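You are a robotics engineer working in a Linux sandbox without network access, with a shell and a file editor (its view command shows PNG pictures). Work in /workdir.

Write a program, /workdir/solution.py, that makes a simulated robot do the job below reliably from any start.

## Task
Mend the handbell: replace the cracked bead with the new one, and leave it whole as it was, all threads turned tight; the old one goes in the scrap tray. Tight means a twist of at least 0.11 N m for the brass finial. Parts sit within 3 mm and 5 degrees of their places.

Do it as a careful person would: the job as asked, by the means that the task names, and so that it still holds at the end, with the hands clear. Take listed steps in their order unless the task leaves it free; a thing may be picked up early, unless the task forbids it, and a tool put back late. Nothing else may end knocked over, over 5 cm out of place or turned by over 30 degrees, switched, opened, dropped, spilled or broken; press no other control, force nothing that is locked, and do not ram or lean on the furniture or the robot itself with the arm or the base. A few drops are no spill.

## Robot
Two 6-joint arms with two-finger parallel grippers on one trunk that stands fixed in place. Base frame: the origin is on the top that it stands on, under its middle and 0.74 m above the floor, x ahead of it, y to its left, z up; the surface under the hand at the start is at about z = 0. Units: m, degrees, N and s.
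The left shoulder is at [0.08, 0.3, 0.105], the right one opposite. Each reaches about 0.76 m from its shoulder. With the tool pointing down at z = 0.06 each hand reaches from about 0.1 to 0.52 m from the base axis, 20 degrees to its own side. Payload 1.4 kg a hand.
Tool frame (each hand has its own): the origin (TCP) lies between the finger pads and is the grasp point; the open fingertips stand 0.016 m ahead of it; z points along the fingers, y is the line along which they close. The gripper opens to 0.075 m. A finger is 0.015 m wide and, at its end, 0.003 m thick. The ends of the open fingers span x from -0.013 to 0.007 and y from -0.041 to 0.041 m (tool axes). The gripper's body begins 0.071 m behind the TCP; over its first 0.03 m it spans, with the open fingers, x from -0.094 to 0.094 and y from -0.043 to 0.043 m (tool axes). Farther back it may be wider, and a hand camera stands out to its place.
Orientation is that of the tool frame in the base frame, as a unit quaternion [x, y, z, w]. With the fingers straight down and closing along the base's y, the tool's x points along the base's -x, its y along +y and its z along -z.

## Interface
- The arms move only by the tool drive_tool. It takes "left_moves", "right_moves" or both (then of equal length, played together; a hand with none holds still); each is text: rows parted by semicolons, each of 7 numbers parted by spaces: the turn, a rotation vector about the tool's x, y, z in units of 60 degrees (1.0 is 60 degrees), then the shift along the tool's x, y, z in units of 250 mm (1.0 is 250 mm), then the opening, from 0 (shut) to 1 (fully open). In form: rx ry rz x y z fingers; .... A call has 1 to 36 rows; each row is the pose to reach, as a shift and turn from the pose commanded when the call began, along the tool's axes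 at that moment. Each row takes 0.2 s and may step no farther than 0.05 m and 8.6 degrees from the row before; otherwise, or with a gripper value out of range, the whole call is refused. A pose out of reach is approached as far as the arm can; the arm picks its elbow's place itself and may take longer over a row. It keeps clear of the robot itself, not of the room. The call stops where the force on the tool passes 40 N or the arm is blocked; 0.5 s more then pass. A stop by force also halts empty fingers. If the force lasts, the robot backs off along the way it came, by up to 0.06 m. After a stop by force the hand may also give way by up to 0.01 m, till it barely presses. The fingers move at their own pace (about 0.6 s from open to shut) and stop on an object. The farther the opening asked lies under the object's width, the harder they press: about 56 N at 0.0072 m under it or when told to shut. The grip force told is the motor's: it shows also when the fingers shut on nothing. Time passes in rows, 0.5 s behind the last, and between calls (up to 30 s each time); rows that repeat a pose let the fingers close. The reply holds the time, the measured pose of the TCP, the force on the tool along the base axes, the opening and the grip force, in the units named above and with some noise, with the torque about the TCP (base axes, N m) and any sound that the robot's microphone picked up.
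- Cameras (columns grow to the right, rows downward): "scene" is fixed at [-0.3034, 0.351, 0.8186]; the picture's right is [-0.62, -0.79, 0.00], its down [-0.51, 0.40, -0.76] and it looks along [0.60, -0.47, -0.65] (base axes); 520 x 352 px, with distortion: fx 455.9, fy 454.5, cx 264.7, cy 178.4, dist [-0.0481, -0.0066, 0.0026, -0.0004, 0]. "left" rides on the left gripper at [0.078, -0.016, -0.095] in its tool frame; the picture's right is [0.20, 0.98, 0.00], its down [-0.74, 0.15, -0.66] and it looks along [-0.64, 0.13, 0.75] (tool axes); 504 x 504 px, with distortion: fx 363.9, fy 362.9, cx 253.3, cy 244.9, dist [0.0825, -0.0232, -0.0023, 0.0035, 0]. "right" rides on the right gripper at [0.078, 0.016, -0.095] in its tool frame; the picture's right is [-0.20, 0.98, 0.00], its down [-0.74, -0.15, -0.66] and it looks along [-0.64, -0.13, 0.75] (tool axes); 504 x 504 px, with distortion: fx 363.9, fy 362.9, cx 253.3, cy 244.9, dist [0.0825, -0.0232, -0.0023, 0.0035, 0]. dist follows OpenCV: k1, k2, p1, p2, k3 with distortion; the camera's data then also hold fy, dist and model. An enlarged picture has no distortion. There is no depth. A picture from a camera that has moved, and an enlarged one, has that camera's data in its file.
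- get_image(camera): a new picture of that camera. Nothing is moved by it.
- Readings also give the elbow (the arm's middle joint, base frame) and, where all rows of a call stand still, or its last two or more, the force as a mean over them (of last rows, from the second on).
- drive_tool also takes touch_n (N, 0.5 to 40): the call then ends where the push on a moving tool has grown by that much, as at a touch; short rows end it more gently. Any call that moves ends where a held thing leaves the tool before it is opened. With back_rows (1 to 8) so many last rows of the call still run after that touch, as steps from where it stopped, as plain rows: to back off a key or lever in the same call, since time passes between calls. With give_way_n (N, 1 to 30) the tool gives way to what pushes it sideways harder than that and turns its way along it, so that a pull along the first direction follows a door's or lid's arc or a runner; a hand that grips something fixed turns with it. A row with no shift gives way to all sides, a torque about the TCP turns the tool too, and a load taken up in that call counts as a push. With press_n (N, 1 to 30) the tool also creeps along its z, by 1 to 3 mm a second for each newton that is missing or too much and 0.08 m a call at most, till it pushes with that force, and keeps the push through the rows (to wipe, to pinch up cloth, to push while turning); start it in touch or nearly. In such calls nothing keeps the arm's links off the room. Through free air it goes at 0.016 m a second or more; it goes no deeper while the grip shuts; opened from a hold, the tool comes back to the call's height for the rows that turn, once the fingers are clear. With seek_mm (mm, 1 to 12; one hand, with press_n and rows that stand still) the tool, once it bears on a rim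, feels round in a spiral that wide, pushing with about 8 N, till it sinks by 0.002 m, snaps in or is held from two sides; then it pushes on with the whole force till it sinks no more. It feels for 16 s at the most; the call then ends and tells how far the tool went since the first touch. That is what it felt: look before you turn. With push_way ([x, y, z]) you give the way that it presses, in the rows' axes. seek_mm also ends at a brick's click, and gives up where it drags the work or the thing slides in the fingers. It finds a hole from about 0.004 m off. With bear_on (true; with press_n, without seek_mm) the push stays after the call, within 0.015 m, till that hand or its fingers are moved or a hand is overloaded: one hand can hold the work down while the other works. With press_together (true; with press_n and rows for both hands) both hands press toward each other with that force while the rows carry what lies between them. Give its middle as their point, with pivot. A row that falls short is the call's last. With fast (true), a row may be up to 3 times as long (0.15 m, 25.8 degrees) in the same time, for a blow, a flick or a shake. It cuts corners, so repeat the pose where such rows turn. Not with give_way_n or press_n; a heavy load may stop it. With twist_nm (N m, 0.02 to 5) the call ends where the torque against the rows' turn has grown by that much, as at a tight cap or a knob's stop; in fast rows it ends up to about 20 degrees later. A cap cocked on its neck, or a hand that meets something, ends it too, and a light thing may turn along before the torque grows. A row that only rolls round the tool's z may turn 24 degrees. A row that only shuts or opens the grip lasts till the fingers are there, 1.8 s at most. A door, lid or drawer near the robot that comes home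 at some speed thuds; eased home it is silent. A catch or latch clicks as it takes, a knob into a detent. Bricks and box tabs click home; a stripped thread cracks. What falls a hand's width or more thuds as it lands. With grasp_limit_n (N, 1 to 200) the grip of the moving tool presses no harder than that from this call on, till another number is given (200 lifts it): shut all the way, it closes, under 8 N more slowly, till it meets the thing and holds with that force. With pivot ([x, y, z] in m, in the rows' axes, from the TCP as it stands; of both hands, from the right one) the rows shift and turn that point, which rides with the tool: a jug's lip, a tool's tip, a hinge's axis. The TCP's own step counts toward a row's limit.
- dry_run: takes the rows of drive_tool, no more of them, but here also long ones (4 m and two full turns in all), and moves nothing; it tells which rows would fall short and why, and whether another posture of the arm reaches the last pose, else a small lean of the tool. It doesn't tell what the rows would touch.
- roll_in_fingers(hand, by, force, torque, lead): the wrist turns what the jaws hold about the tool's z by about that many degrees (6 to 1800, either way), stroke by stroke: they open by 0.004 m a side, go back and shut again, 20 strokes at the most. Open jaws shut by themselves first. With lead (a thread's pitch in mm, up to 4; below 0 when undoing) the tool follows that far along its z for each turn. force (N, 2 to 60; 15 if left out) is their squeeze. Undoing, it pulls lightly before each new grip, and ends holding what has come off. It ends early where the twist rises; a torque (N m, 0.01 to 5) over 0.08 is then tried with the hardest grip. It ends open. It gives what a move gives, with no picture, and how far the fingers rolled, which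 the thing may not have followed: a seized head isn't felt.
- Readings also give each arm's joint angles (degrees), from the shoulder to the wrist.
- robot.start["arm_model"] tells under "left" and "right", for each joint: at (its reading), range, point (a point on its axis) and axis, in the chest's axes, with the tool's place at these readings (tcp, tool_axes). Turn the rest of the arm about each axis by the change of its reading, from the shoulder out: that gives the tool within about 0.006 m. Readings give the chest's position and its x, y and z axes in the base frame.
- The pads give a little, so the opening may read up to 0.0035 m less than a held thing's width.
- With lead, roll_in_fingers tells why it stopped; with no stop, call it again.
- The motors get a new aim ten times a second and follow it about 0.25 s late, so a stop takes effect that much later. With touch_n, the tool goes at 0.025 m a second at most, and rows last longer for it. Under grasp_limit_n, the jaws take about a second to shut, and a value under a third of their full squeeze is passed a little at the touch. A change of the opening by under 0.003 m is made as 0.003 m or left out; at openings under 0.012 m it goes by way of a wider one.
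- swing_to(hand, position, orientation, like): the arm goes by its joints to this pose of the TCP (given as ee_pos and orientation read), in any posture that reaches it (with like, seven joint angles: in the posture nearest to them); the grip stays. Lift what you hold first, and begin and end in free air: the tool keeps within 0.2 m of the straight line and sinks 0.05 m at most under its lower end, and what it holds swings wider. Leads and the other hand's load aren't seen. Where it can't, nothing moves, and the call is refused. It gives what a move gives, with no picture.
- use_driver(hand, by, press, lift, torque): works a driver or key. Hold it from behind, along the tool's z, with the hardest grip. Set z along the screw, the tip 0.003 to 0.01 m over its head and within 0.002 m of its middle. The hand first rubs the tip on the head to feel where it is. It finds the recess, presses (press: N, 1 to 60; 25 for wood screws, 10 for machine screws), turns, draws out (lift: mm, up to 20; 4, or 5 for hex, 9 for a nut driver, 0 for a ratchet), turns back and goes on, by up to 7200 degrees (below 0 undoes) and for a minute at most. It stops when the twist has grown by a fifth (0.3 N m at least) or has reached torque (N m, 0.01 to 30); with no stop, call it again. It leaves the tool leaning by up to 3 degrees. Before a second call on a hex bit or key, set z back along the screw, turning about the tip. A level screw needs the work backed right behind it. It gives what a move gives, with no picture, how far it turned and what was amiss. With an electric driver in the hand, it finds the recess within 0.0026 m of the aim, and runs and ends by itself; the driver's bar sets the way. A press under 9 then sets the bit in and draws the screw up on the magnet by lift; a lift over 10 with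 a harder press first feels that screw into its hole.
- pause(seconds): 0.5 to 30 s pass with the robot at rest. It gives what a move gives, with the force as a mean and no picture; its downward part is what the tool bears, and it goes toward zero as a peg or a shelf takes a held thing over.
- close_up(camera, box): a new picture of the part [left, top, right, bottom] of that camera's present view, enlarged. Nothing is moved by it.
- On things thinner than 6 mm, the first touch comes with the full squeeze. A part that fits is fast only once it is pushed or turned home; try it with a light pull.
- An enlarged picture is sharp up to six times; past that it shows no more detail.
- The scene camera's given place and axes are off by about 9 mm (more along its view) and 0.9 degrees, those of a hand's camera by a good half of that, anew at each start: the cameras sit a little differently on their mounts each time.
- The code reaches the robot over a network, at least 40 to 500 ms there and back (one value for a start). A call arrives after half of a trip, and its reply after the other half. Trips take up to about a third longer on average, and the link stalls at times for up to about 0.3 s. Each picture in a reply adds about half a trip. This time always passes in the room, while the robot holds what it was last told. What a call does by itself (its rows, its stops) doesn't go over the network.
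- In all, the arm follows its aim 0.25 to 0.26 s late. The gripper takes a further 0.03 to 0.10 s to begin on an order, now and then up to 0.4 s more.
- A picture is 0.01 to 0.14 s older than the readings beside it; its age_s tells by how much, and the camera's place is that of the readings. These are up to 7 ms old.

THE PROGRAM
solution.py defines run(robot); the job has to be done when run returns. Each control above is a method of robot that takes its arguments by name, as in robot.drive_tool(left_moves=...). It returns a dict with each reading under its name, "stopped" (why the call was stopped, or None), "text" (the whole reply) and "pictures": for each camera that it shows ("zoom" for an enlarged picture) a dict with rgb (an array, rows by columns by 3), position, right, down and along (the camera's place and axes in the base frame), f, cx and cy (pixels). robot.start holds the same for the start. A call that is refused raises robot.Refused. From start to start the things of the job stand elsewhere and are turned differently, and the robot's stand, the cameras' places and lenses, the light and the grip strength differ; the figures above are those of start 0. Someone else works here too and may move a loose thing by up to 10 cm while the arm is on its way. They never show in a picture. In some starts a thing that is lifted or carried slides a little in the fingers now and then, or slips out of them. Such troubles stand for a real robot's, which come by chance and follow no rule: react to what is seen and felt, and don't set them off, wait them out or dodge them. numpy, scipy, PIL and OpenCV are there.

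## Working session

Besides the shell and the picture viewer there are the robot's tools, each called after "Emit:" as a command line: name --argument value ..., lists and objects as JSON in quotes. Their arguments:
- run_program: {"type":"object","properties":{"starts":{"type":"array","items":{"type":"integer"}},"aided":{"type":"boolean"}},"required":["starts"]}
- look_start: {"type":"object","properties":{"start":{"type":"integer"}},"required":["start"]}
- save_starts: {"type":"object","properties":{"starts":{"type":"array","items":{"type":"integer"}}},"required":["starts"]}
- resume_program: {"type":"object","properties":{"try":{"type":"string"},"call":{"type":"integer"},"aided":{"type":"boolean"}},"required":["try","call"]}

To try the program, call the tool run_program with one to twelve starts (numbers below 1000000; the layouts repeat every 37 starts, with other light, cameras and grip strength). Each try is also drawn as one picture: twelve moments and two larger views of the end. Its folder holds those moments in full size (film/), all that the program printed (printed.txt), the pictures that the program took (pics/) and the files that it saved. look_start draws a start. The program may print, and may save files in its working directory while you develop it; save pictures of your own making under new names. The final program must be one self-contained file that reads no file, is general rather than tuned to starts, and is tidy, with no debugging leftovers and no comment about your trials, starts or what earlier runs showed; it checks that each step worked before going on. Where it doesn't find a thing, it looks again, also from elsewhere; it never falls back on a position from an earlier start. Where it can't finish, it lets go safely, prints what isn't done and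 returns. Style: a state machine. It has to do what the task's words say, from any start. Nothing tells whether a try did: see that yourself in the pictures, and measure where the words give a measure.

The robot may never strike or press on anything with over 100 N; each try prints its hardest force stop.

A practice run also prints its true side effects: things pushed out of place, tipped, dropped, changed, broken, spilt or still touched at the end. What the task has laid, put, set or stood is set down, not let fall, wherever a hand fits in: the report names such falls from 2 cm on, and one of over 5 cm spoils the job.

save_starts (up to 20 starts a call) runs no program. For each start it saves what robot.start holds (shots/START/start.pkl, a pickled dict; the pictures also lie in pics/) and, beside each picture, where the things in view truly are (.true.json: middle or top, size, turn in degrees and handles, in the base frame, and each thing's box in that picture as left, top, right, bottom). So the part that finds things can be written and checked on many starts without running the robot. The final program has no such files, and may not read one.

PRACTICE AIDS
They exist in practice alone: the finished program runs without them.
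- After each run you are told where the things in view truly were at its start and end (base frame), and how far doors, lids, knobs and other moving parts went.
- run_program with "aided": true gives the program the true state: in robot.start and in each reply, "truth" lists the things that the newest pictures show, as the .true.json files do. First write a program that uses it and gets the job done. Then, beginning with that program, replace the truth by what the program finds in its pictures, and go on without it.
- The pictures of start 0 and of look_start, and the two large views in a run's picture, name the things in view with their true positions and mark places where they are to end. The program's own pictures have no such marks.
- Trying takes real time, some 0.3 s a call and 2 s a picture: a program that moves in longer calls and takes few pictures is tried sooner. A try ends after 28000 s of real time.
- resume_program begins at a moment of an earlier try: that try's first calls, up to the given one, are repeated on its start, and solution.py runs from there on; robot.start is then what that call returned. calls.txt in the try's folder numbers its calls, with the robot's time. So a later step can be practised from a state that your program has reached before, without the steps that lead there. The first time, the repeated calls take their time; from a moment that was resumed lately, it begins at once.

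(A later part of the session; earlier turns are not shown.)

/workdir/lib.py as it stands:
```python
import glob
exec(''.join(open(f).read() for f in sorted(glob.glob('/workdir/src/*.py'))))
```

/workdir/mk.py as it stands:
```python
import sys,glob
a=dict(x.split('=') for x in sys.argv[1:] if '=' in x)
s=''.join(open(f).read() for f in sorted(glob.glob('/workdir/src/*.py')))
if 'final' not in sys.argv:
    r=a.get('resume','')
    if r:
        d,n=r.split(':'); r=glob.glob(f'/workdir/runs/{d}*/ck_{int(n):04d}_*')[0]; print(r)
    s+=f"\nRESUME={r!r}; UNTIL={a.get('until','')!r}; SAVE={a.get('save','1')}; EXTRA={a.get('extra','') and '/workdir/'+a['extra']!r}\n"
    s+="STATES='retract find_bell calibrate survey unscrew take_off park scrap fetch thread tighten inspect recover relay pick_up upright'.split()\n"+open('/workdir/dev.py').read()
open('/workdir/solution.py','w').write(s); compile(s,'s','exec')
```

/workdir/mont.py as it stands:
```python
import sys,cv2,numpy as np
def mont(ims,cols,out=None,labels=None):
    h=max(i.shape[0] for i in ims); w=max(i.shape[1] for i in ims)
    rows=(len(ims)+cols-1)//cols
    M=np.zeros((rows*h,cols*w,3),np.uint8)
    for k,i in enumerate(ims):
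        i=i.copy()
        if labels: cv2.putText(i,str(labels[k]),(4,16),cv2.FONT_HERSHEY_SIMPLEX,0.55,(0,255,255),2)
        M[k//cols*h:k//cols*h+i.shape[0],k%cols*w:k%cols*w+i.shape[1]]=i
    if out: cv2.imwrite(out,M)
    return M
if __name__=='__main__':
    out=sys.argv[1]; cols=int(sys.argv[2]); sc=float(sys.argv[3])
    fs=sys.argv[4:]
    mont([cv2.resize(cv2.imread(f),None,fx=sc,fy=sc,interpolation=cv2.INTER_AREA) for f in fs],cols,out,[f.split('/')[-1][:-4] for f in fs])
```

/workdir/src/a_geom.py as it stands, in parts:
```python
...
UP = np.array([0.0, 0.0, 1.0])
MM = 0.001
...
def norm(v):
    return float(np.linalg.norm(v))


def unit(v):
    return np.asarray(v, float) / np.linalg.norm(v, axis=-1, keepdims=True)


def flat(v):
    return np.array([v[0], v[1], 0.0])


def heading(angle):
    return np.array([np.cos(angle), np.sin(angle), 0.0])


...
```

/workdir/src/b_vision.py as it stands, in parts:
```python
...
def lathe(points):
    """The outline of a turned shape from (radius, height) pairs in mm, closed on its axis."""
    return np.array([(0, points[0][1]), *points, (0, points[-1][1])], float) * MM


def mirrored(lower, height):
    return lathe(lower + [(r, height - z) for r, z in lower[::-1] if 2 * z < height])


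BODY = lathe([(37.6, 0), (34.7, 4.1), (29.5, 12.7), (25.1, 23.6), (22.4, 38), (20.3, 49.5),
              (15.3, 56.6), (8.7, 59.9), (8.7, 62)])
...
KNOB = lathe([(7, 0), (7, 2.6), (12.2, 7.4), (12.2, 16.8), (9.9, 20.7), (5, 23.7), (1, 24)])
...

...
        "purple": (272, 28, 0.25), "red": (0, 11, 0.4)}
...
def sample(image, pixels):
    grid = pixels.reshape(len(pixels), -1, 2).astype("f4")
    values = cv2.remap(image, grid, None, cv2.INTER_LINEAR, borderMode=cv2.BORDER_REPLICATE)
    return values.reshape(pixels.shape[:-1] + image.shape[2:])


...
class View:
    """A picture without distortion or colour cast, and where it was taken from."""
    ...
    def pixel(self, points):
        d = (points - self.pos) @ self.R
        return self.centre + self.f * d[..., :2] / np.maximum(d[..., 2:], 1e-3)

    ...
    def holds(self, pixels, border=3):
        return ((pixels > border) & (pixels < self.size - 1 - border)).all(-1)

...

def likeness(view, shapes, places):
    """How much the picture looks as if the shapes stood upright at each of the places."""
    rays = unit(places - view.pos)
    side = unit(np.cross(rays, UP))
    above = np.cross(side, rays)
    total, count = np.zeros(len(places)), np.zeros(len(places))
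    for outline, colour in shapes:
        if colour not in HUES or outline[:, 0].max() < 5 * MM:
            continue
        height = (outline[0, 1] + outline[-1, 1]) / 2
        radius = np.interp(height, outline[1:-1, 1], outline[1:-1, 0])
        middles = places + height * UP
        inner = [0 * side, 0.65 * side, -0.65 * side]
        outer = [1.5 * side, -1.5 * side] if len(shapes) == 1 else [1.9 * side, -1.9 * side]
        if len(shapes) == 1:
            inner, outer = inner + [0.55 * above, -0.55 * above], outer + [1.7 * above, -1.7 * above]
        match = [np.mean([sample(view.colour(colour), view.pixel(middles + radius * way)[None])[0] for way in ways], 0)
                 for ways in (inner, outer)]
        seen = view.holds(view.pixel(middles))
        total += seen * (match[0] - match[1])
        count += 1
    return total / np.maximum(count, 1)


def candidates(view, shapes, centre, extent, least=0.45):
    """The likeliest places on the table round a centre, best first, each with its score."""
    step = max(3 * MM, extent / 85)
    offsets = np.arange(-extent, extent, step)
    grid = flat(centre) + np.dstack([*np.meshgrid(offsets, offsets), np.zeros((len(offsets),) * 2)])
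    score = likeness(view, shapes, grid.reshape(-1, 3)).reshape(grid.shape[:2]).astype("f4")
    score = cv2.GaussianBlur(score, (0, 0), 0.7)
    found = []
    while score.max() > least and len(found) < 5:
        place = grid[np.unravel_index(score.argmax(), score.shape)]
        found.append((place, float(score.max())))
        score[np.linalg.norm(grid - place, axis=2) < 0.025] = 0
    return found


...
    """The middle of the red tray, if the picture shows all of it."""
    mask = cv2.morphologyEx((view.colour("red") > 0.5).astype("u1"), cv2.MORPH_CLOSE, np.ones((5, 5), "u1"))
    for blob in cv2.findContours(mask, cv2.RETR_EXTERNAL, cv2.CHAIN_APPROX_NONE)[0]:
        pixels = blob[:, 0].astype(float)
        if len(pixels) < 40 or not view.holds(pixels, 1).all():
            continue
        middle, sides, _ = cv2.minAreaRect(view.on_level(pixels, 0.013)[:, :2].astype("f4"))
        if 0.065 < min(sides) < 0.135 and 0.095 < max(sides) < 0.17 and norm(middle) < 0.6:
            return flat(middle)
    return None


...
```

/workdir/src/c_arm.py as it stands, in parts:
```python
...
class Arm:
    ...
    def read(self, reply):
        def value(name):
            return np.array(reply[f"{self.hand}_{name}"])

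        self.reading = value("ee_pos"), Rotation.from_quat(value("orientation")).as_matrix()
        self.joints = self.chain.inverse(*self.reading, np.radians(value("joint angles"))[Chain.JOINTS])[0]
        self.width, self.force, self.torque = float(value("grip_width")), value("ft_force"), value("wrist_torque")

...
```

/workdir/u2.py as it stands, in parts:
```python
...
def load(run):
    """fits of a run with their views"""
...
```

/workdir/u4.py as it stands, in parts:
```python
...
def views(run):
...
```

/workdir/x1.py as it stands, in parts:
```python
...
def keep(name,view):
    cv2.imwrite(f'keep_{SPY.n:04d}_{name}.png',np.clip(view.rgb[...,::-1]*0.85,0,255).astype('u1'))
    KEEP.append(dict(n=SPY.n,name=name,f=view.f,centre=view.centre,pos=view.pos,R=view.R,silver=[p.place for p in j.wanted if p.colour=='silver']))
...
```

```bash
cd /workdir && python - <<'E'
s=open('src/b_vision.py').read()
a=s.index('BODY = lathe'); b=s.index('SHOULDER, TIP')
s=s[:a]+'''BODY = lathe([(38, 0), (35.1, 4.1), (29.8, 12.7), (25.2, 23.6), (22.6, 38), (20.2, 49.5),
              (15.2, 56.6), (8.7, 59.9), (8.5, 62)])
ROD = lathe([(2.4, 62), (2.4, 152.4), (0.8, 154)])
BALL = mirrored([(7.4, 0), (9.6, 2), (11.05, 4), (12.2, 6), (13.25, 9), (13.6, 12)], 24)
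FLUTED = mirrored([(7.3, 0), (9.8, 2.5)], 10)
BARREL = mirrored([(7.6, 0), (9, 4), (9.9, 8), (10.2, 12.5)], 25)
FACETED = mirrored([(7.3, 0), (10.2, 1.8), (11.95, 4.5), (12.35, 7.5)], 15)
KNOB = lathe([(7, 0), (7, 2.6), (12.1, 7.4), (12.15, 16.8), (10.1, 20.7), (5.3, 23.7), (1.4, 24)])
'''+s[b:]
a=s.index('def likeness('); b=s.index('def tray_middle(')
s=s[:a]+'''def likeness(view, shapes, places):
    """How much the picture looks as if coloured shapes stood upright at each of the places."""
    rays = unit(places - view.pos)
    side = unit(np.cross(rays, UP))
    above, scores = np.cross(side, rays), []
    for outline, colour in shapes:
        if colour not in HUES or outline[:, 0].max() < 5 * MM:
            continue
        height = outline[[0, -1], 1].mean()
        radius, middles = np.interp(height, outline[1:-1, 1], outline[1:-1, 0]), places + height * UP
        inner, outer = [0 * side, 0.65 * side, -0.65 * side], [1.7 * side, -1.7 * side]
        if len(shapes) == 1:
            inner, outer = inner + [0.55 * above, -0.55 * above], outer + [1.7 * above, -1.7 * above]
        inside, outside = (np.mean([sample(view.colour(colour), view.pixel(middles + radius * way)) for way in ways], 0)
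                           for ways in (inner, outer))
        scores.append(view.holds(view.pixel(middles)) * (inside - outside))
    return np.mean(scores, 0)


def silver_likeness(view, shapes, places):
    """How much the picture shows a dark hole in a bright colourless ring at each of the places."""
    top = places + shapes[0][0][-1, 1] * UP
    rgb = cv2.GaussianBlur(view.rgb, (0, 0), max(0.8 * MM * view.f / norm(top.mean((0, 1)) - view.pos), 0.3))
    ring = np.array([sample(rgb, view.pixel(top + 0.006 * heading(k * np.pi / 4))) for k in range(8)])
    colour, hole = ring.mean(0), sample(rgb, view.pixel(top - MM * UP)).mean(-1)
    contrast = (np.sort(ring.mean(-1), 0)[1] - hole) / (colour.mean(-1) + 20)
    return view.holds(view.pixel(top)) * np.minimum(3 * contrast, 1) * (np.ptp(colour, axis=-1) < 0.2 * colour.max(-1))


def candidates(view, shapes, centre, extent, least=0.35):
    """The likeliest places of upright shapes on the table round a centre, best first."""
    offsets = np.arange(-extent, extent, 1.5 * MM if len(shapes) == 1 else 3 * MM)
    grid = flat(centre) + np.dstack([*np.meshgrid(offsets, offsets), np.zeros((len(offsets),) * 2)])
    score = (likeness if shapes[0][1] in HUES else silver_likeness)(view, shapes, grid)
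    score, found = cv2.GaussianBlur(score.astype("f4"), (0, 0), 0.8), []
    while score.max() > least and len(found) < 6:
        found.append(grid[np.unravel_index(score.argmax(), score.shape)])
        score[np.linalg.norm(grid - found[-1], axis=2) < 0.02] = 0
    return found


def rod_shows(view, foot, low, high):
    """The share of the rod between two heights that is bare."""
    side = unit(np.cross(foot - view.pos, UP))
    points = foot + np.linspace(low, high, 12)[:, None, None] * UP + np.array([-1.3, 0, 1.3])[:, None] * MM * side
    return float((sample(view.colour("gold"), view.pixel(points)).max(1) > 0.5).mean())


'''+s[b:]
open('src/b_vision.py','w').write(s)
E
cat > u5.py <<'E'
from u4 import *
np.set_printoptions(precision=0,suppress=True)
for run in ('runs/026_start3','runs/027_start1'):
    for k in pickle.load(open(run+'/keep.pkl','rb')):
        im=cv2.imread(f"{run}/keep_{k['n']:04d}_{k['name']}.png")[...,::-1]/0.85-1
        v=View(dict(rgb=im,f=k['f'],cx=k['centre'][0],cy=k['centre'][1],position=k['pos'],right=k['R'][:,0],down=k['R'][:,1],along=k['R'][:,2]),np.ones(3))
        c=candidates(v,[(FLUTED,'silver')],[0.2,-0.15,0],0.25,0.15)
        g=lambda p:max(silver_likeness(v,[(FLUTED,'silver')],p[None,None]).max(),0)
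        print(k['n'],k['name'],[(p*1000)[:2] for p in k['silver']],' '.join('%s %.2f'%((p*1000)[:2],g(p)) for p in c))
    for f in views(run):
        if f['shapes'][0][1]=='silver':
            c=candidates(f['view'],[(FLUTED,'silver')],f['args'][0],0.06,0.15); v=f['view']
            print('  ',f['n'],' '.join('%s %.2f'%(((p-f['foot'])*1000)[:2],g(p)) for p in c),end='')
    print()
E
python u5.py; python mont.py v/m.jpg 6 0.5 $(python -c "
import pickle
for r in ('runs/026_start3','runs/027_start1'):
    print(*['%s/fit_%04d.jpg'%(r,f['n']) for f in pickle.load(open(r+'/fits.pkl','rb')) if f['shapes'][0][1]=='silver'][:9])")
```

```text
303 scene [array([ 267., -270.]), array([ 221., -144.])] [ 273. -274.] 1.00 [205. -41.] 1.00 [ 229. -149.] 1.00 [  24. -365.] 1.00 [ 375. -148.] 0.89 [  90. -311.] 0.68
304 scenezoom [array([ 188., -254.]), array([ 221., -144.])] [ 229. -149.] 1.00 [ 271. -272.] 1.00 [  90. -311.] 0.70 [  54. -310.] 0.40 [  64. -269.] 0.32 [  97. -343.] 0.36
307 post [array([ 188., -254.]), array([ 221., -144.])] [ 270. -271.] 1.00 [433. -29.] 0.35 [333.  26.] 0.30
308 scenezoom [array([ 188., -254.]), array([ 221., -144.])] [ 229. -149.] 1.00 [204. -41.] 1.00 [ 375. -148.] 0.83 [ 261. -268.] 0.32
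311 post [array([ 188., -254.]), array([ 221., -144.])] [ 270. -269.] 1.00 [ 226. -146.] 1.00 [ 220. -100.] 0.54 [445. -32.] 0.41 [ 450. -115.] 0.17
   316    320    384    388    392    396    400    404 [-1. 30.] 0.47   408 [-27.  12.] 0.34 [ 2. 33.] 0.43
260 scene [array([150., -63.]), array([ 175., -108.])] [157. -74.] 1.00 [ 183. -116.] 1.00 [-20. -29.] 0.75 [  48. -389.] 1.00 [ 315. -188.] 0.92 [ 28. -31.] 0.48
261 scenezoom [array([150., -63.]), array([ 175., -108.])] [157. -74.] 1.00 [ 181. -115.] 1.00 [213. -74.] 0.44 [ 28. -40.] 0.60 [256. -31.] 0.36
264 post [array([150., -63.]), array([ 175., -108.])] [151. -59.] 1.00 [ 175. -103.] 1.00 [207. -70.] 0.83 [10. 74.] 0.65 [40. 70.] 1.00 [30. 98.] 0.35
265 scenezoom [array([150., -63.]), array([ 175., -108.])] [157. -74.] 1.00 [ 181. -116.] 1.00 [ 190. -242.] 1.00 [ 154. -230.] 0.50 [213. -74.] 0.64 [ 135. -281.] 0.52
268 post [array([150., -63.]), array([ 175., -108.])] [151. -61.] 1.00 [ 175. -104.] 1.00 [39. 68.] 1.00 [208. -71.] 0.71 [ 202. -170.] 0.53 [31. 38.] 0.59
   274 [1. 1.] 1.00 [ -7. -20.] 0.74   281 [-2.  2.] 1.00 [ 25. -41.] 0.90 [  4. -22.] 0.74   285 [-2. -1.] 0.95   289 [ 0. -0.] 0.87 [24. -9.] 0.25   293 [1. 2.] 1.00 [ -8. -23.] 0.89   297 [1. 1.] 1.00 [-14. -12.] 0.39   352 [-0.  1.] 1.00 [-26. -25.] 0.19   356 [-1. 12.] 1.00 [-24.  31.] 0.91   360 [-1.  2.] 1.00 [-21.  16.] 0.92 [  2. -22.] 0.81 [-27.  44.] 0.55   364 [-0. -0.] 0.76   369 [2. 1.] 1.00 [ -6. -18.] 0.62 [-30.  -2.] 0.26
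```

View /workdir/v/m.jpg

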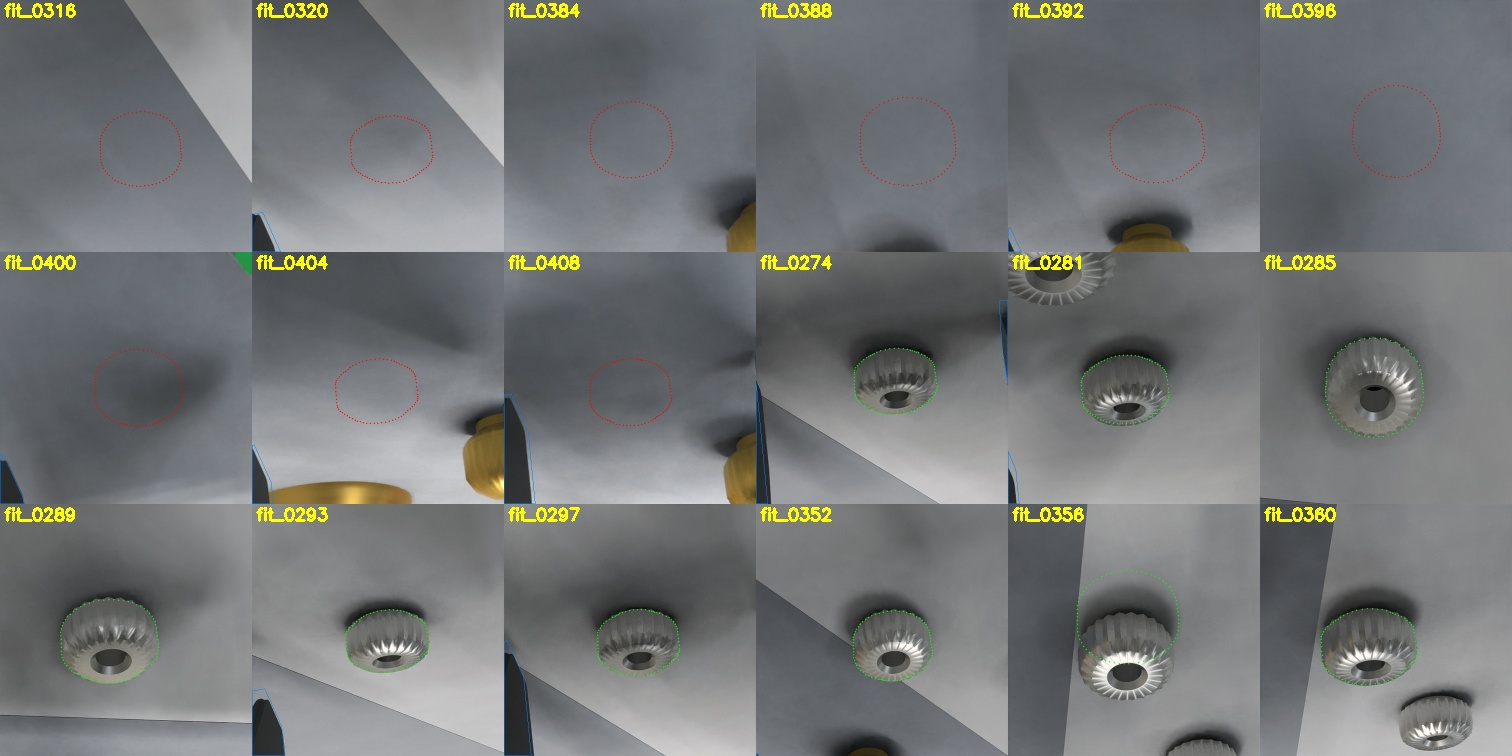

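```bash
cd /workdir && ls -la . src && wc -l src/*.py dev.py mk.py && cat src/a_geom.py
```

```text
.:
total 268
drwxr-xr-x  8 agent agent  4096 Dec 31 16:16 .
drwxr-xr-x 22 root  root   4096 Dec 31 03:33 ..
-rw-r--r--  1 agent agent  3445 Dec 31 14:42 base.py
-rw-r--r--  1 agent agent  6491 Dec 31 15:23 dev.py
-rw-r--r--  1 agent agent  1252 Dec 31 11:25 e1.py
-rw-r--r--  1 agent agent   648 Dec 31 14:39 e10.py
-rw-r--r--  1 agent agent   898 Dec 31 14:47 e11.py
-rw-r--r--  1 agent agent   812 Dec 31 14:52 e12.py
-rw-r--r--  1 agent agent   997 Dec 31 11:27 e2.py
-rw-r--r--  1 agent agent   921 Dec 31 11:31 e3.py
-rw-r--r--  1 agent agent   984 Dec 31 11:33 e4.py
-rw-r--r--  1 agent agent   689 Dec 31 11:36 e5.py
-rw-r--r--  1 agent agent  1976 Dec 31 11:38 e6.py
-rw-r--r--  1 agent agent  1298 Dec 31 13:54 e7.py
-rw-r--r--  1 agent agent  1727 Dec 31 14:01 e8.py
-rw-r--r--  1 agent agent  1496 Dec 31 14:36 e9.py
-rw-r--r--  1 agent agent  1863 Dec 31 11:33 help0.py
-rw-r--r--  1 agent agent  1453 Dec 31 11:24 kin.py
-rw-r--r--  1 agent agent  1177 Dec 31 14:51 lay.py
-rw-r--r--  1 agent agent    90 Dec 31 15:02 lib.py
-rw-r--r--  1 agent agent   684 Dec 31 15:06 mk.py
-rw-r--r--  1 agent agent   730 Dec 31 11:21 mont.py
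drwxr-xr-x  2 agent agent  4096 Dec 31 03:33 pics
-rw-r--r--  1 agent agent  1126 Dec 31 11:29 rect.py
drwxr-xr-x 38 agent agent  4096 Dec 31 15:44 runs
drwxr-xr-x 39 agent agent  4096 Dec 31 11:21 shots
-rw-r--r--  1 agent agent 66688 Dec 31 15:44 solution.py
drwxr-xr-x  2 agent agent  4096 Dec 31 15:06 src
drwxr-xr-x  3 agent agent  4096 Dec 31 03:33 start0
-rw-r--r--  1 agent agent   938 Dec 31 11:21 survey.py
-rw-r--r--  1 agent agent  1257 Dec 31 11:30 t1.py
-rw-r--r--  1 agent agent  3077 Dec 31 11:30 t2.py
-rw-r--r--  1 agent agent  1656 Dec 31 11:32 t3.py
-rw-r--r--  1 agent agent   878 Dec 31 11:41 t4.py
-rw-r--r--  1 agent agent  2127 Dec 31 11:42 t5.py
-rw-r--r--  1 agent agent   689 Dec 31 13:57 t6.py
-rw-r--r--  1 agent agent  1633 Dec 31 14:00 t7.py
-rw-r--r--  1 agent agent   949 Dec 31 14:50 t8.py
-rw-r--r--  1 agent agent   460 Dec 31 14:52 t9.py
-rw-r--r--  1 agent agent  1226 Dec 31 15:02 u1.py
-rw-r--r--  1 agent agent  1740 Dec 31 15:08 u2.py
-rw-r--r--  1 agent agent  1534 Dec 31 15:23 u3.py
-rw-r--r--  1 agent agent  6488 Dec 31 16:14 u4.py
-rw-r--r--  1 agent agent   948 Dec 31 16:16 u5.py
drwxr-xr-x  2 agent agent  4096 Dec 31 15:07 v
-rw-r--r--  1 agent agent  7114 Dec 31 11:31 vis0.py
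-rw-r--r--  1 agent agent   567 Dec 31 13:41 x0.py
-rw-r--r--  1 agent agent  1735 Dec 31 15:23 x1.py

src:
total 76
drwxr-xr-x 2 agent agent  4096 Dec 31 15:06 .
drwxr-xr-x 8 agent agent  4096 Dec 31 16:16 ..
-rw-r--r-- 1 agent agent  3487 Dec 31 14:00 a_geom.py
-rw-r--r-- 1 agent agent 17933 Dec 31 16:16 b_vision.py
-rw-r--r-- 1 agent agent 11938 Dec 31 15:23 c_arm.py
-rw-r--r-- 1 agent agent  4186 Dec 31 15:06 d_room.py
-rw-r--r-- 1 agent agent 23267 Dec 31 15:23 e_job.py
  100 src/a_geom.py
  327 src/b_vision.py
  233 src/c_arm.py
   93 src/d_room.py
  511 src/e_job.py
  105 dev.py
   10 mk.py
 1379 total
"""Mends the handbell: takes the handle apart, swaps the cracked bead and builds it up again.

Lengths are in metres and angles in radians unless a name or a comment says otherwise.
"""
import cv2
import numpy as np
from scipy.spatial.transform import Rotation

UP = np.array([0.0, 0.0, 1.0])
MM = 0.001
DEG = np.pi / 180


# ---------------------------------------------------------------- geometry

def norm(v):
    return float(np.linalg.norm(v))


def unit(v):
    return np.asarray(v, float) / np.linalg.norm(v, axis=-1, keepdims=True)


def flat(v):
    return np.array([v[0], v[1], 0.0])


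def heading(angle):
    return np.array([np.cos(angle), np.sin(angle), 0.0])


def bearing(v):
    return float(np.arctan2(v[1], v[0]))


def turn(v):
    """The rotation matrix of a rotation vector."""
    return cv2.Rodrigues(np.array(v, float))[0]


def turn_vector(R):
    return Rotation.from_matrix(R).as_rotvec()


def attitude(azimuth, pitch):
    """Tool axes that point down, lean outward by pitch and close across the azimuth."""
    return turn(azimuth * UP) @ turn([0, -pitch, 0]) @ np.diag([-1.0, 1.0, -1.0])


def across(axis):
    """Two unit vectors square to the axis, as columns."""
    u = unit(np.cross([0, 1, 0] if abs(axis[1]) < 0.8 else [0, 0, -1], axis))
    return np.array([u, np.cross(axis, u)]).T


class Chain:
    """The nominal kinematics of one arm."""

    JOINTS = [0, 1, 3, 4, 5, 6]
    MASSES = [1.2, 0.9, 0.45, 0.4, 0.7]

    def __init__(self, start, hand):
        model, chest = start["arm_model"][hand], np.array(start["chest position"])
        self.home = np.radians(model["at"])[self.JOINTS]
        self.limits = np.radians(model["range"])[self.JOINTS]
        self.points = np.array(model["point"])[self.JOINTS] + chest
        self.axes = unit(np.array(model["axis"])[self.JOINTS])
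        self.tcp = np.array(model["tcp"]) + chest
        self.tool = Rotation.from_matrix(np.array(model["tool_axes"]).T).as_matrix()
        self.base = flat(self.points[0])

    def forward(self, q):
        """The tool's place and axes, and a point and the axis of each joint."""
        R, shift, points, axes = np.eye(3), np.zeros(3), [], []
        for point, axis, angle in zip(self.points, self.axes, q - self.home):
            points.append(R @ point + shift)
            axes.append(R @ axis)
            R = R @ turn(axis * angle)
            shift = points[-1] - R @ point
        return R @ self.tcp + shift, R @ self.tool, np.array(points), np.array(axes)

    def inverse(self, p, R, q):
        """The joint angles near q for a pose, and whether they meet it."""
        for _ in range(25):
            at, tool, points, axes = self.forward(q)
            error = np.r_[p - at, turn_vector(R @ tool.T)]
            if np.abs(error).max() < 1e-5:
                return q, True
            J = np.vstack([np.cross(axes, at - points).T, axes.T])
            step = np.linalg.solve(J.T @ J + 1e-5 * np.eye(6), J.T @ error)
            q = q + step * min(1.0, 0.5 / np.abs(step).max())
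        return q, False

    def weight_torques(self, q):
        """Roughly what gravity loads each joint with, in N m."""
        p, R, points, axes = self.forward(q)
        centres = np.vstack([(points[1:4] + points[2:5]) / 2, points[5], p + R @ [-0.04, 0, -0.09]])
        masses = np.triu(np.ones((6, 5)), -1) * self.MASSES
        moments = masses @ centres - masses.sum(1)[:, None] * points
        return (np.cross(moments, -9.81 * UP) * axes).sum(1)
```

```bash
cd /workdir && cat src/b_vision.py
```

```text
# ---------------------------------------------------------------- the things and their shapes

def lathe(points):
    """The outline of a turned shape from (radius, height) pairs in mm, closed on its axis."""
    return np.array([(0, points[0][1]), *points, (0, points[-1][1])], float) * MM


def mirrored(lower, height):
    return lathe(lower + [(r, height - z) for r, z in lower[::-1] if 2 * z < height])


BODY = lathe([(38, 0), (35.1, 4.1), (29.8, 12.7), (25.2, 23.6), (22.6, 38), (20.2, 49.5),
              (15.2, 56.6), (8.7, 59.9), (8.5, 62)])
ROD = lathe([(2.4, 62), (2.4, 152.4), (0.8, 154)])
BALL = mirrored([(7.4, 0), (9.6, 2), (11.05, 4), (12.2, 6), (13.25, 9), (13.6, 12)], 24)
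FLUTED = mirrored([(7.3, 0), (9.8, 2.5)], 10)
BARREL = mirrored([(7.6, 0), (9, 4), (9.9, 8), (10.2, 12.5)], 25)
FACETED = mirrored([(7.3, 0), (10.2, 1.8), (11.95, 4.5), (12.35, 7.5)], 15)
KNOB = lathe([(7, 0), (7, 2.6), (12.1, 7.4), (12.15, 16.8), (10.1, 20.7), (5.3, 23.7), (1.4, 24)])
SHOULDER, TIP, HOLE = BODY[-1, 1], ROD[-1, 1], 4.0 * MM

# Hue and its tolerance in degrees, and the least saturation.
HUES = {"gold": (43, 12, 0.36), "orange": (21, 12, 0.45), "green": (140, 35, 0.22),
        "purple": (272, 28, 0.25), "red": (0, 11, 0.4)}


# ---------------------------------------------------------------- seeing

def sample(image, pixels):
    grid = pixels.reshape(len(pixels), -1, 2).astype("f4")
    values = cv2.remap(image, grid, None, cv2.INTER_LINEAR, borderMode=cv2.BORDER_REPLICATE)
    return values.reshape(pixels.shape[:-1] + image.shape[2:])


def colour_cast(picture):
    rgb = picture["rgb"].reshape(-1, 3).astype("f4") + 1
    grey = rgb[(rgb.min(1) > 0.72 * rgb.max(1)) & (rgb.mean(1) > 70) & (rgb.max(1) < 250)]
    return np.median(grey / grey.mean(1, keepdims=True), 0) if len(grey) > 500 else np.ones(3, "f4")


def camera_pose(picture):
    axes = np.array([picture["right"], picture["down"], picture["along"]]).T
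    return np.array(picture["position"]), Rotation.from_matrix(axes).as_matrix()


class View:
    """A picture without distortion or colour cast, and where it was taken from."""

    def __init__(self, picture, cast):
        rgb = np.ascontiguousarray(picture["rgb"])
        self.f, self.centre = picture["f"], np.array([picture["cx"], picture["cy"]], float)
        self.size = np.array(rgb.shape[1::-1])
        if "dist" in picture:
            given, ideal = (np.array([[self.f, 0, self.centre[0]], [0, fy, self.centre[1]], [0, 0, 1]])
                            for fy in (picture["fy"], self.f))
            maps = cv2.initUndistortRectifyMap(given, np.array(picture["dist"], float), None, ideal,
                                               rgb.shape[1::-1], cv2.CV_32FC1)
            rgb = cv2.remap(rgb, *maps, cv2.INTER_CUBIC, borderMode=cv2.BORDER_REPLICATE)
        self.rgb = ((rgb.astype("f4") + 1) / cast).astype("f4")
        self.grey = self.rgb.mean(2)
        self.pos, self.R = camera_pose(picture)
        self.joints = None
        self.colours = {}

    def pixel(self, points):
        d = (points - self.pos) @ self.R
        return self.centre + self.f * d[..., :2] / np.maximum(d[..., 2:], 1e-3)

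    def ray(self, pixels):
        d = (np.asarray(pixels) - self.centre) / self.f
        return unit(np.concatenate([d, np.ones_like(d[..., :1])], -1) @ self.R.T)

    def on_level(self, pixels, height):
        d = self.ray(pixels)
        return self.pos + d * (height - self.pos[2]) / np.minimum(d[..., 2:], -1e-3)

    def holds(self, pixels, border=3):
        return ((pixels > border) & (pixels < self.size - 1 - border)).all(-1)

    def colour(self, name):
        """How well each pixel matches the colour, from 0 to 1."""
        if name not in self.colours:
            hsv = cv2.cvtColor(cv2.GaussianBlur(self.rgb, (0, 0), 0.7), cv2.COLOR_RGB2HSV)
            hue, tolerance, saturation = HUES[name]
            off = np.abs((hsv[..., 0] - hue + 180) % 360 - 180)
            self.colours[name] = (np.clip((tolerance - off) / 4 + 0.5, 0, 1)
                                  * np.clip((hsv[..., 1] - saturation) / 0.16 + 0.5, 0, 1)
                                  * np.clip((hsv[..., 2] - 15) / 10, 0, 1)).astype("f4")
        return self.colours[name]

    def silhouette(self, shapes, foot, axis):
        mask = np.zeros(self.grey.shape, "u1")
        angles = np.linspace(0, 2 * np.pi, 40, endpoint=False)
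        ring = np.c_[np.cos(angles), np.sin(angles)] @ across(axis).T
        for outline, _ in shapes:
            rings = self.pixel(foot + outline[:, 0, None, None] * ring + outline[:, 1, None, None] * axis)
            rings = np.round(np.clip(rings, -5000, 5000) * 8).astype("i4")
            for k in range(len(outline) - 1):
                cv2.fillConvexPoly(mask, cv2.convexHull(rings[k:k + 2].reshape(-1, 2)), 1, shift=3)
        return mask


def contour(outline, foot, axis, eye, step):
    """Points on the rim of a turned shape as the eye sees it, and their outward normals."""
    height = (eye - foot) @ axis
    toward = eye - foot - height * axis
    distance, toward = norm(toward), unit(toward)
    edges = np.diff(outline, axis=0)
    lengths = np.linalg.norm(edges, axis=1)
    normals = np.c_[edges[:, 1], -edges[:, 0]] / lengths[:, None]
    grazing = ((outline[:-1] - [0, height]) * normals).sum(1) / (normals[:, 0] * distance + 1e-12)
    angles = np.arccos(np.clip(grazing, -1, 1))
    rows = []
    for k, edge in enumerate(edges):
        if abs(grazing[k]) < 1:
            count = int(lengths[k] / step + 0.7)
            rows += [(*(outline[k] + (i + 0.5) / count * edge), angles[k], *normals[k]) for i in range(count)]
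        if k and edges[k - 1, 0] * edge[1] > edges[k - 1, 1] * edge[0]:
            sweep = angles[k] - angles[k - 1]
            count = int(abs(sweep) * outline[k, 0] / step + 0.6)
            for i in range(count):
                angle = angles[k - 1] + (i + 0.5) / count * sweep
                normal = np.array([height - outline[k, 1], outline[k, 0] - distance * np.cos(angle)])
                rows.append((*outline[k], angle, *(normal * np.sign(normal @ (normals[k] + normals[k - 1])))))
    rows = np.array(rows).reshape(-1, 5)
    r, z, angle, outward, upward = np.vstack([rows, rows * [1, 1, -1, 1, 1]]).T[:, :, None]
    radial = np.cos(angle) * toward + np.sin(angle) * np.cross(axis, toward)
    return foot + r * radial + z * axis, unit(outward * radial + upward * axis)


def hole_rim(outline, foot, axis, eye):
    """Points round the mouth of a bead's hole on the side of the eye, and their outward normals."""
    angles = np.linspace(0, 2 * np.pi, 24, endpoint=False)
    outward = np.c_[np.cos(angles), np.sin(angles)] @ across(axis).T
    middle = foot + outline[-1, 1] / 2 * axis
    return middle + np.sign((eye - middle) @ axis) * (middle - foot) + HOLE * outward, outward


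def colour_edges(view, colour, pixels, normals, reach, width):
    """How far along each normal the colour ends, in pixels, and whether it clearly does."""
    half = int(width)
    steps = np.arange(-int(reach) - half, int(reach) + half + 1)
    sums = np.cumsum(sample(view.colour(colour), pixels[:, None] + steps[:, None] * normals[:, None]), 1)
    drop = (2 * sums[:, half:-half] - sums[:, :-2 * half] - sums[:, 2 * half:]) / half
    steps = steps[half:-half]
    best = np.argmax(drop - 0.15 * (steps / reach) ** 2, 1)
    return steps[best] + 0.5, drop[np.arange(len(best)), best] > 0.5


def sharp_edges(view, pixels, normals, reach, width):
    """How far along each normal lies a sharp edge with calm beyond it, for the best shift of the whole rim."""
    half = int(2 * (reach + 2 * width)) + 14
    steps = np.arange(-half, half + 1) / 2
    lines, aside = pixels[:, None] + steps[:, None] * normals[:, None], normals[:, None, ::-1] * [1.2, -1.2]
    rgb = np.mean([sample(view.rgb, lines + k * aside) for k in (-1, 0, 1)], 0)
    step = np.linalg.norm(rgb[:, 4:] - rgb[:, :-4], axis=2) / (40 + (rgb[:, 4:] + rgb[:, :-4]).mean(2) / 2)
    sums = np.cumsum(step, 1)
    calm = np.maximum(step[:, :-12] - (sums[:, 12:] - sums[:, 4:-8]) / 8, 0)
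    strength, steps = calm / (calm + 0.15), steps[2:-14]
    spots = np.arange(len(pixels))
    grid = np.linspace(-reach, reach, 2 * int(2 * reach / width) + 1)
    shifts = np.array([(u, v) for u in grid for v in grid if np.hypot(u, v) <= reach])
    near = cv2.dilate(strength.astype("f4"), np.ones((1, 2 * int(width / 2) + 1), "u1"))
    votes = near[spots, np.round(2 * (shifts @ normals.T - steps[0])).astype(int)].sum(1)
    expected = normals @ shifts[np.argmax(votes * (1 - 0.1 * (shifts ** 2).sum(1) / reach ** 2))]
    best = np.argmax(strength * np.exp(-0.5 * ((steps - expected[:, None]) / width) ** 2), 1)
    around = np.clip(best[:, None] + np.arange(-3, 4), 0, len(steps) - 1)
    weights = step[spots[:, None], around] ** 2 + 1e-9
    return (weights * steps[around]).sum(1) / weights.sum(1), calm[spots, best] > 0.04


def find_edges(view, shapes, foot, axis, reach, hidden, by_colour):
    """Rim points of the shapes that the picture should show, their normals, their matches and which are clear."""
    covered, rims = view.silhouette(shapes, foot, axis), []
    scale = view.f / norm(foot + shapes[-1][0][-1, 1] / 2 * axis - view.pos)
    for outline, colour in shapes:
        points, outward = contour(outline, foot, axis, view.pos, float(np.clip(4 / scale, 0.7 * MM, 2 * MM)))
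        rims.append((points, outward, colour, True))
        if len(shapes) == 1 and outline[-2, 0] > HOLE and not by_colour:
            rims.append((*hole_rim(outline, foot, axis, view.pos), colour, False))
    found = []
    for points, outward, colour, outer in rims:
        pixels = view.pixel(points)
        normals = unit(view.pixel(points + 1e-4 * outward) - pixels)
        seen = view.holds(pixels, 5)
        if seen.any():
            seen &= (sample(hidden, pixels) == 0) & ((sample(covered, pixels + 2 * normals) == 0) | (not outer))
        if seen.any() and (colour in HUES or len(shapes) == 1):
            found.append([points[seen], pixels[seen], normals[seen], np.full(seen.sum(), outer)])
            if by_colour:
                found[-1] += colour_edges(view, colour, pixels[seen], normals[seen], max(reach * scale, 3), max(4, MM * scale))
    if not found:
        return None
    points, pixels, normals, outer, *matches = (np.concatenate(column) for column in zip(*found))
    offsets, clear = matches or sharp_edges(view, pixels, normals, max(reach * scale, 1.5), max(0.4 * MM * scale, 1.5))
    return points, normals, offsets, clear, outer


def spread(point, foot, shift, tilt):
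    """The covariance of the foot and lean of an upright thing that comes of a shift and of a tilt about a point."""
    turns = np.vstack([np.cross(np.eye(3), foot - point).T, np.cross(np.eye(3), UP).T[:2]])
    return tilt ** 2 * turns @ turns.T + np.diag([shift ** 2] * 3 + [0, 0])


class Sighting:
    """The pose of a turned thing as a picture gives it, and the share of its rim that matched."""

    def __init__(self, view, foot, axis, covariance, matched, share):
        self.view, self.foot, self.axis, self.covariance = view, foot, axis, covariance
        self.matched, self.share = matched, share


def fit(view, shapes, foot, axis, shift, tilt, reach, hidden):
    """Fits the rims of turned shapes to a picture, from a guess within about reach.

    The guess counts for as much as the covariance of its shift and the spread of its tilt say.
    """
    height = np.mean([outline[:, 1].mean() for outline, _ in shapes])
    middle, guess, upright = foot + height * axis, foot + height * axis, axis
    scale = view.f / norm(middle - view.pos)
    fine = max(0.5, 0.2 * MM * scale)
    stiffness = np.diag([0, 0, 0, tilt ** -2, tilt ** -2, (fine / 2) ** -2])
    stiffness[:3, :3] = np.linalg.inv(shift)
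    stages = [(reach, False)] if shapes[0][1] not in HUES else [(way, True) for way in np.geomspace(reach, 2.5 * MM, int(reach / 0.002))]
    for reach, by_colour in stages + [(2.5 * MM, False), (MM, False), (0.4 * MM, False)]:
        edges = find_edges(view, shapes, middle - height * axis, axis, reach, hidden, by_colour)
        if edges is None or edges[3].sum() < 8:
            return None
        points, normals, offsets, clear, outer = edges
        lean, arms, pixels = across(axis), points - middle, view.pixel(points)
        moves = [np.broadcast_to(e, arms.shape) for e in np.eye(3)] + [np.cross(np.cross(axis, e), arms) for e in lean.T]
        J = np.array([((view.pixel(points + 1e-5 * move) - pixels) * normals).sum(1) / 1e-5 for move in moves] + [outer]).T
        drift, change = np.r_[middle - guess, -upright @ lean, 0], np.zeros(6)
        blur = 2.5 * fine if by_colour else fine
        for k in range(7):
            tolerance = max(1.5 * blur, reach * scale * 0.6 ** k)
            weights = clear * 0.1 / blur ** 2 / (1 + ((J @ change - offsets) / tolerance) ** 2) ** 2
            information = J.T @ (weights[:, None] * J) + stiffness
            change = np.linalg.solve(information, J.T @ (weights * offsets) - stiffness @ drift)
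        middle, axis = middle + change[:3], unit(axis + lean @ change[3:5])
    to_foot = np.eye(5, 6)
    to_foot[:3, 3:5] = -height * lean
    matched = clear & (np.abs(J @ change - offsets) < 2 * fine)
    return Sighting(view, middle - height * axis, axis, to_foot @ np.linalg.inv(information) @ to_foot.T,
                    int(matched.sum()), float(matched.mean()))


def likeness(view, shapes, places):
    """How much the picture looks as if coloured shapes stood upright at each of the places."""
    rays = unit(places - view.pos)
    side = unit(np.cross(rays, UP))
    above, scores = np.cross(side, rays), []
    for outline, colour in shapes:
        if colour not in HUES or outline[:, 0].max() < 5 * MM:
            continue
        height = outline[[0, -1], 1].mean()
        radius, middles = np.interp(height, outline[1:-1, 1], outline[1:-1, 0]), places + height * UP
        inner, outer = [0 * side, 0.65 * side, -0.65 * side], [1.7 * side, -1.7 * side]
        if len(shapes) == 1:
            inner, outer = inner + [0.55 * above, -0.55 * above], outer + [1.7 * above, -1.7 * above]
        inside, outside = (np.mean([sample(view.colour(colour), view.pixel(middles + radius * way)) for way in ways], 0)
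                           for ways in (inner, outer))
        scores.append(view.holds(view.pixel(middles)) * (inside - outside))
    return np.mean(scores, 0)


def silver_likeness(view, shapes, places):
    """How much the picture shows a dark hole in a bright colourless ring at each of the places."""
    top = places + shapes[0][0][-1, 1] * UP
    rgb = cv2.GaussianBlur(view.rgb, (0, 0), max(0.8 * MM * view.f / norm(top.mean((0, 1)) - view.pos), 0.3))
    ring = np.array([sample(rgb, view.pixel(top + 0.006 * heading(k * np.pi / 4))) for k in range(8)])
    colour, hole = ring.mean(0), sample(rgb, view.pixel(top - MM * UP)).mean(-1)
    contrast = (np.sort(ring.mean(-1), 0)[1] - hole) / (colour.mean(-1) + 20)
    return view.holds(view.pixel(top)) * np.minimum(3 * contrast, 1) * (np.ptp(colour, axis=-1) < 0.2 * colour.max(-1))


def candidates(view, shapes, centre, extent, least=0.35):
    """The likeliest places of upright shapes on the table round a centre, best first."""
    offsets = np.arange(-extent, extent, 1.5 * MM if len(shapes) == 1 else 3 * MM)
    grid = flat(centre) + np.dstack([*np.meshgrid(offsets, offsets), np.zeros((len(offsets),) * 2)])
    score = (likeness if shapes[0][1] in HUES else silver_likeness)(view, shapes, grid)
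    score, found = cv2.GaussianBlur(score.astype("f4"), (0, 0), 0.8), []
    while score.max() > least and len(found) < 6:
        found.append(grid[np.unravel_index(score.argmax(), score.shape)])
        score[np.linalg.norm(grid - found[-1], axis=2) < 0.02] = 0
    return found


def rod_shows(view, foot, low, high):
    """The share of the rod between two heights that is bare."""
    side = unit(np.cross(foot - view.pos, UP))
    points = foot + np.linspace(low, high, 12)[:, None, None] * UP + np.array([-1.3, 0, 1.3])[:, None] * MM * side
    return float((sample(view.colour("gold"), view.pixel(points)).max(1) > 0.5).mean())


def tray_middle(view):
    """The middle of the red tray, if the picture shows all of it."""
    mask = cv2.morphologyEx((view.colour("red") > 0.5).astype("u1"), cv2.MORPH_CLOSE, np.ones((5, 5), "u1"))
    for blob in cv2.findContours(mask, cv2.RETR_EXTERNAL, cv2.CHAIN_APPROX_NONE)[0]:
        pixels = blob[:, 0].astype(float)
        if len(pixels) < 40 or not view.holds(pixels, 1).all():
            continue
        middle, sides, _ = cv2.minAreaRect(view.on_level(pixels, 0.013)[:, :2].astype("f4"))
        if 0.065 < min(sides) < 0.135 and 0.095 < max(sides) < 0.17 and norm(middle) < 0.6:
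            return flat(middle)
    return None


def find_fingertip(view, guess, closing):
    """The pixel of the point of a dark finger, looked for round a guess of its place."""
    ahead = unit(np.cross(closing, guess - view.pos))
    ahead *= np.sign(view.pixel(guess)[1] - view.pixel(guess + MM * ahead)[1])
    steps = np.arange(-170, 170) * 0.1 * MM
    pixels = view.pixel(guess + steps[None, :, None] * closing - steps[:, None, None] * ahead)
    grey = sample(view.grey, pixels)
    dark, light = np.percentile(grey[-30:], 15), np.median(grey[:170])
    mask = cv2.morphologyEx((grey < dark + 0.4 * (light - dark)).astype("u1"), cv2.MORPH_OPEN, np.ones((7, 7), "u1"))
    count, labels, boxes, _ = cv2.connectedComponentsWithStats(mask)
    if count < 2 or light < 1.5 * dark:
        return None
    finger = np.bincount(labels[-1], minlength=count)[1:].argmax() + 1
    top = boxes[finger, cv2.CC_STAT_TOP]
    if not 6 < top < 310 or not 15 < (labels[top + 12] == finger).sum() < 70:
        return None
    return pixels[top, int(np.flatnonzero(labels[top + 12] == finger).mean())]
```

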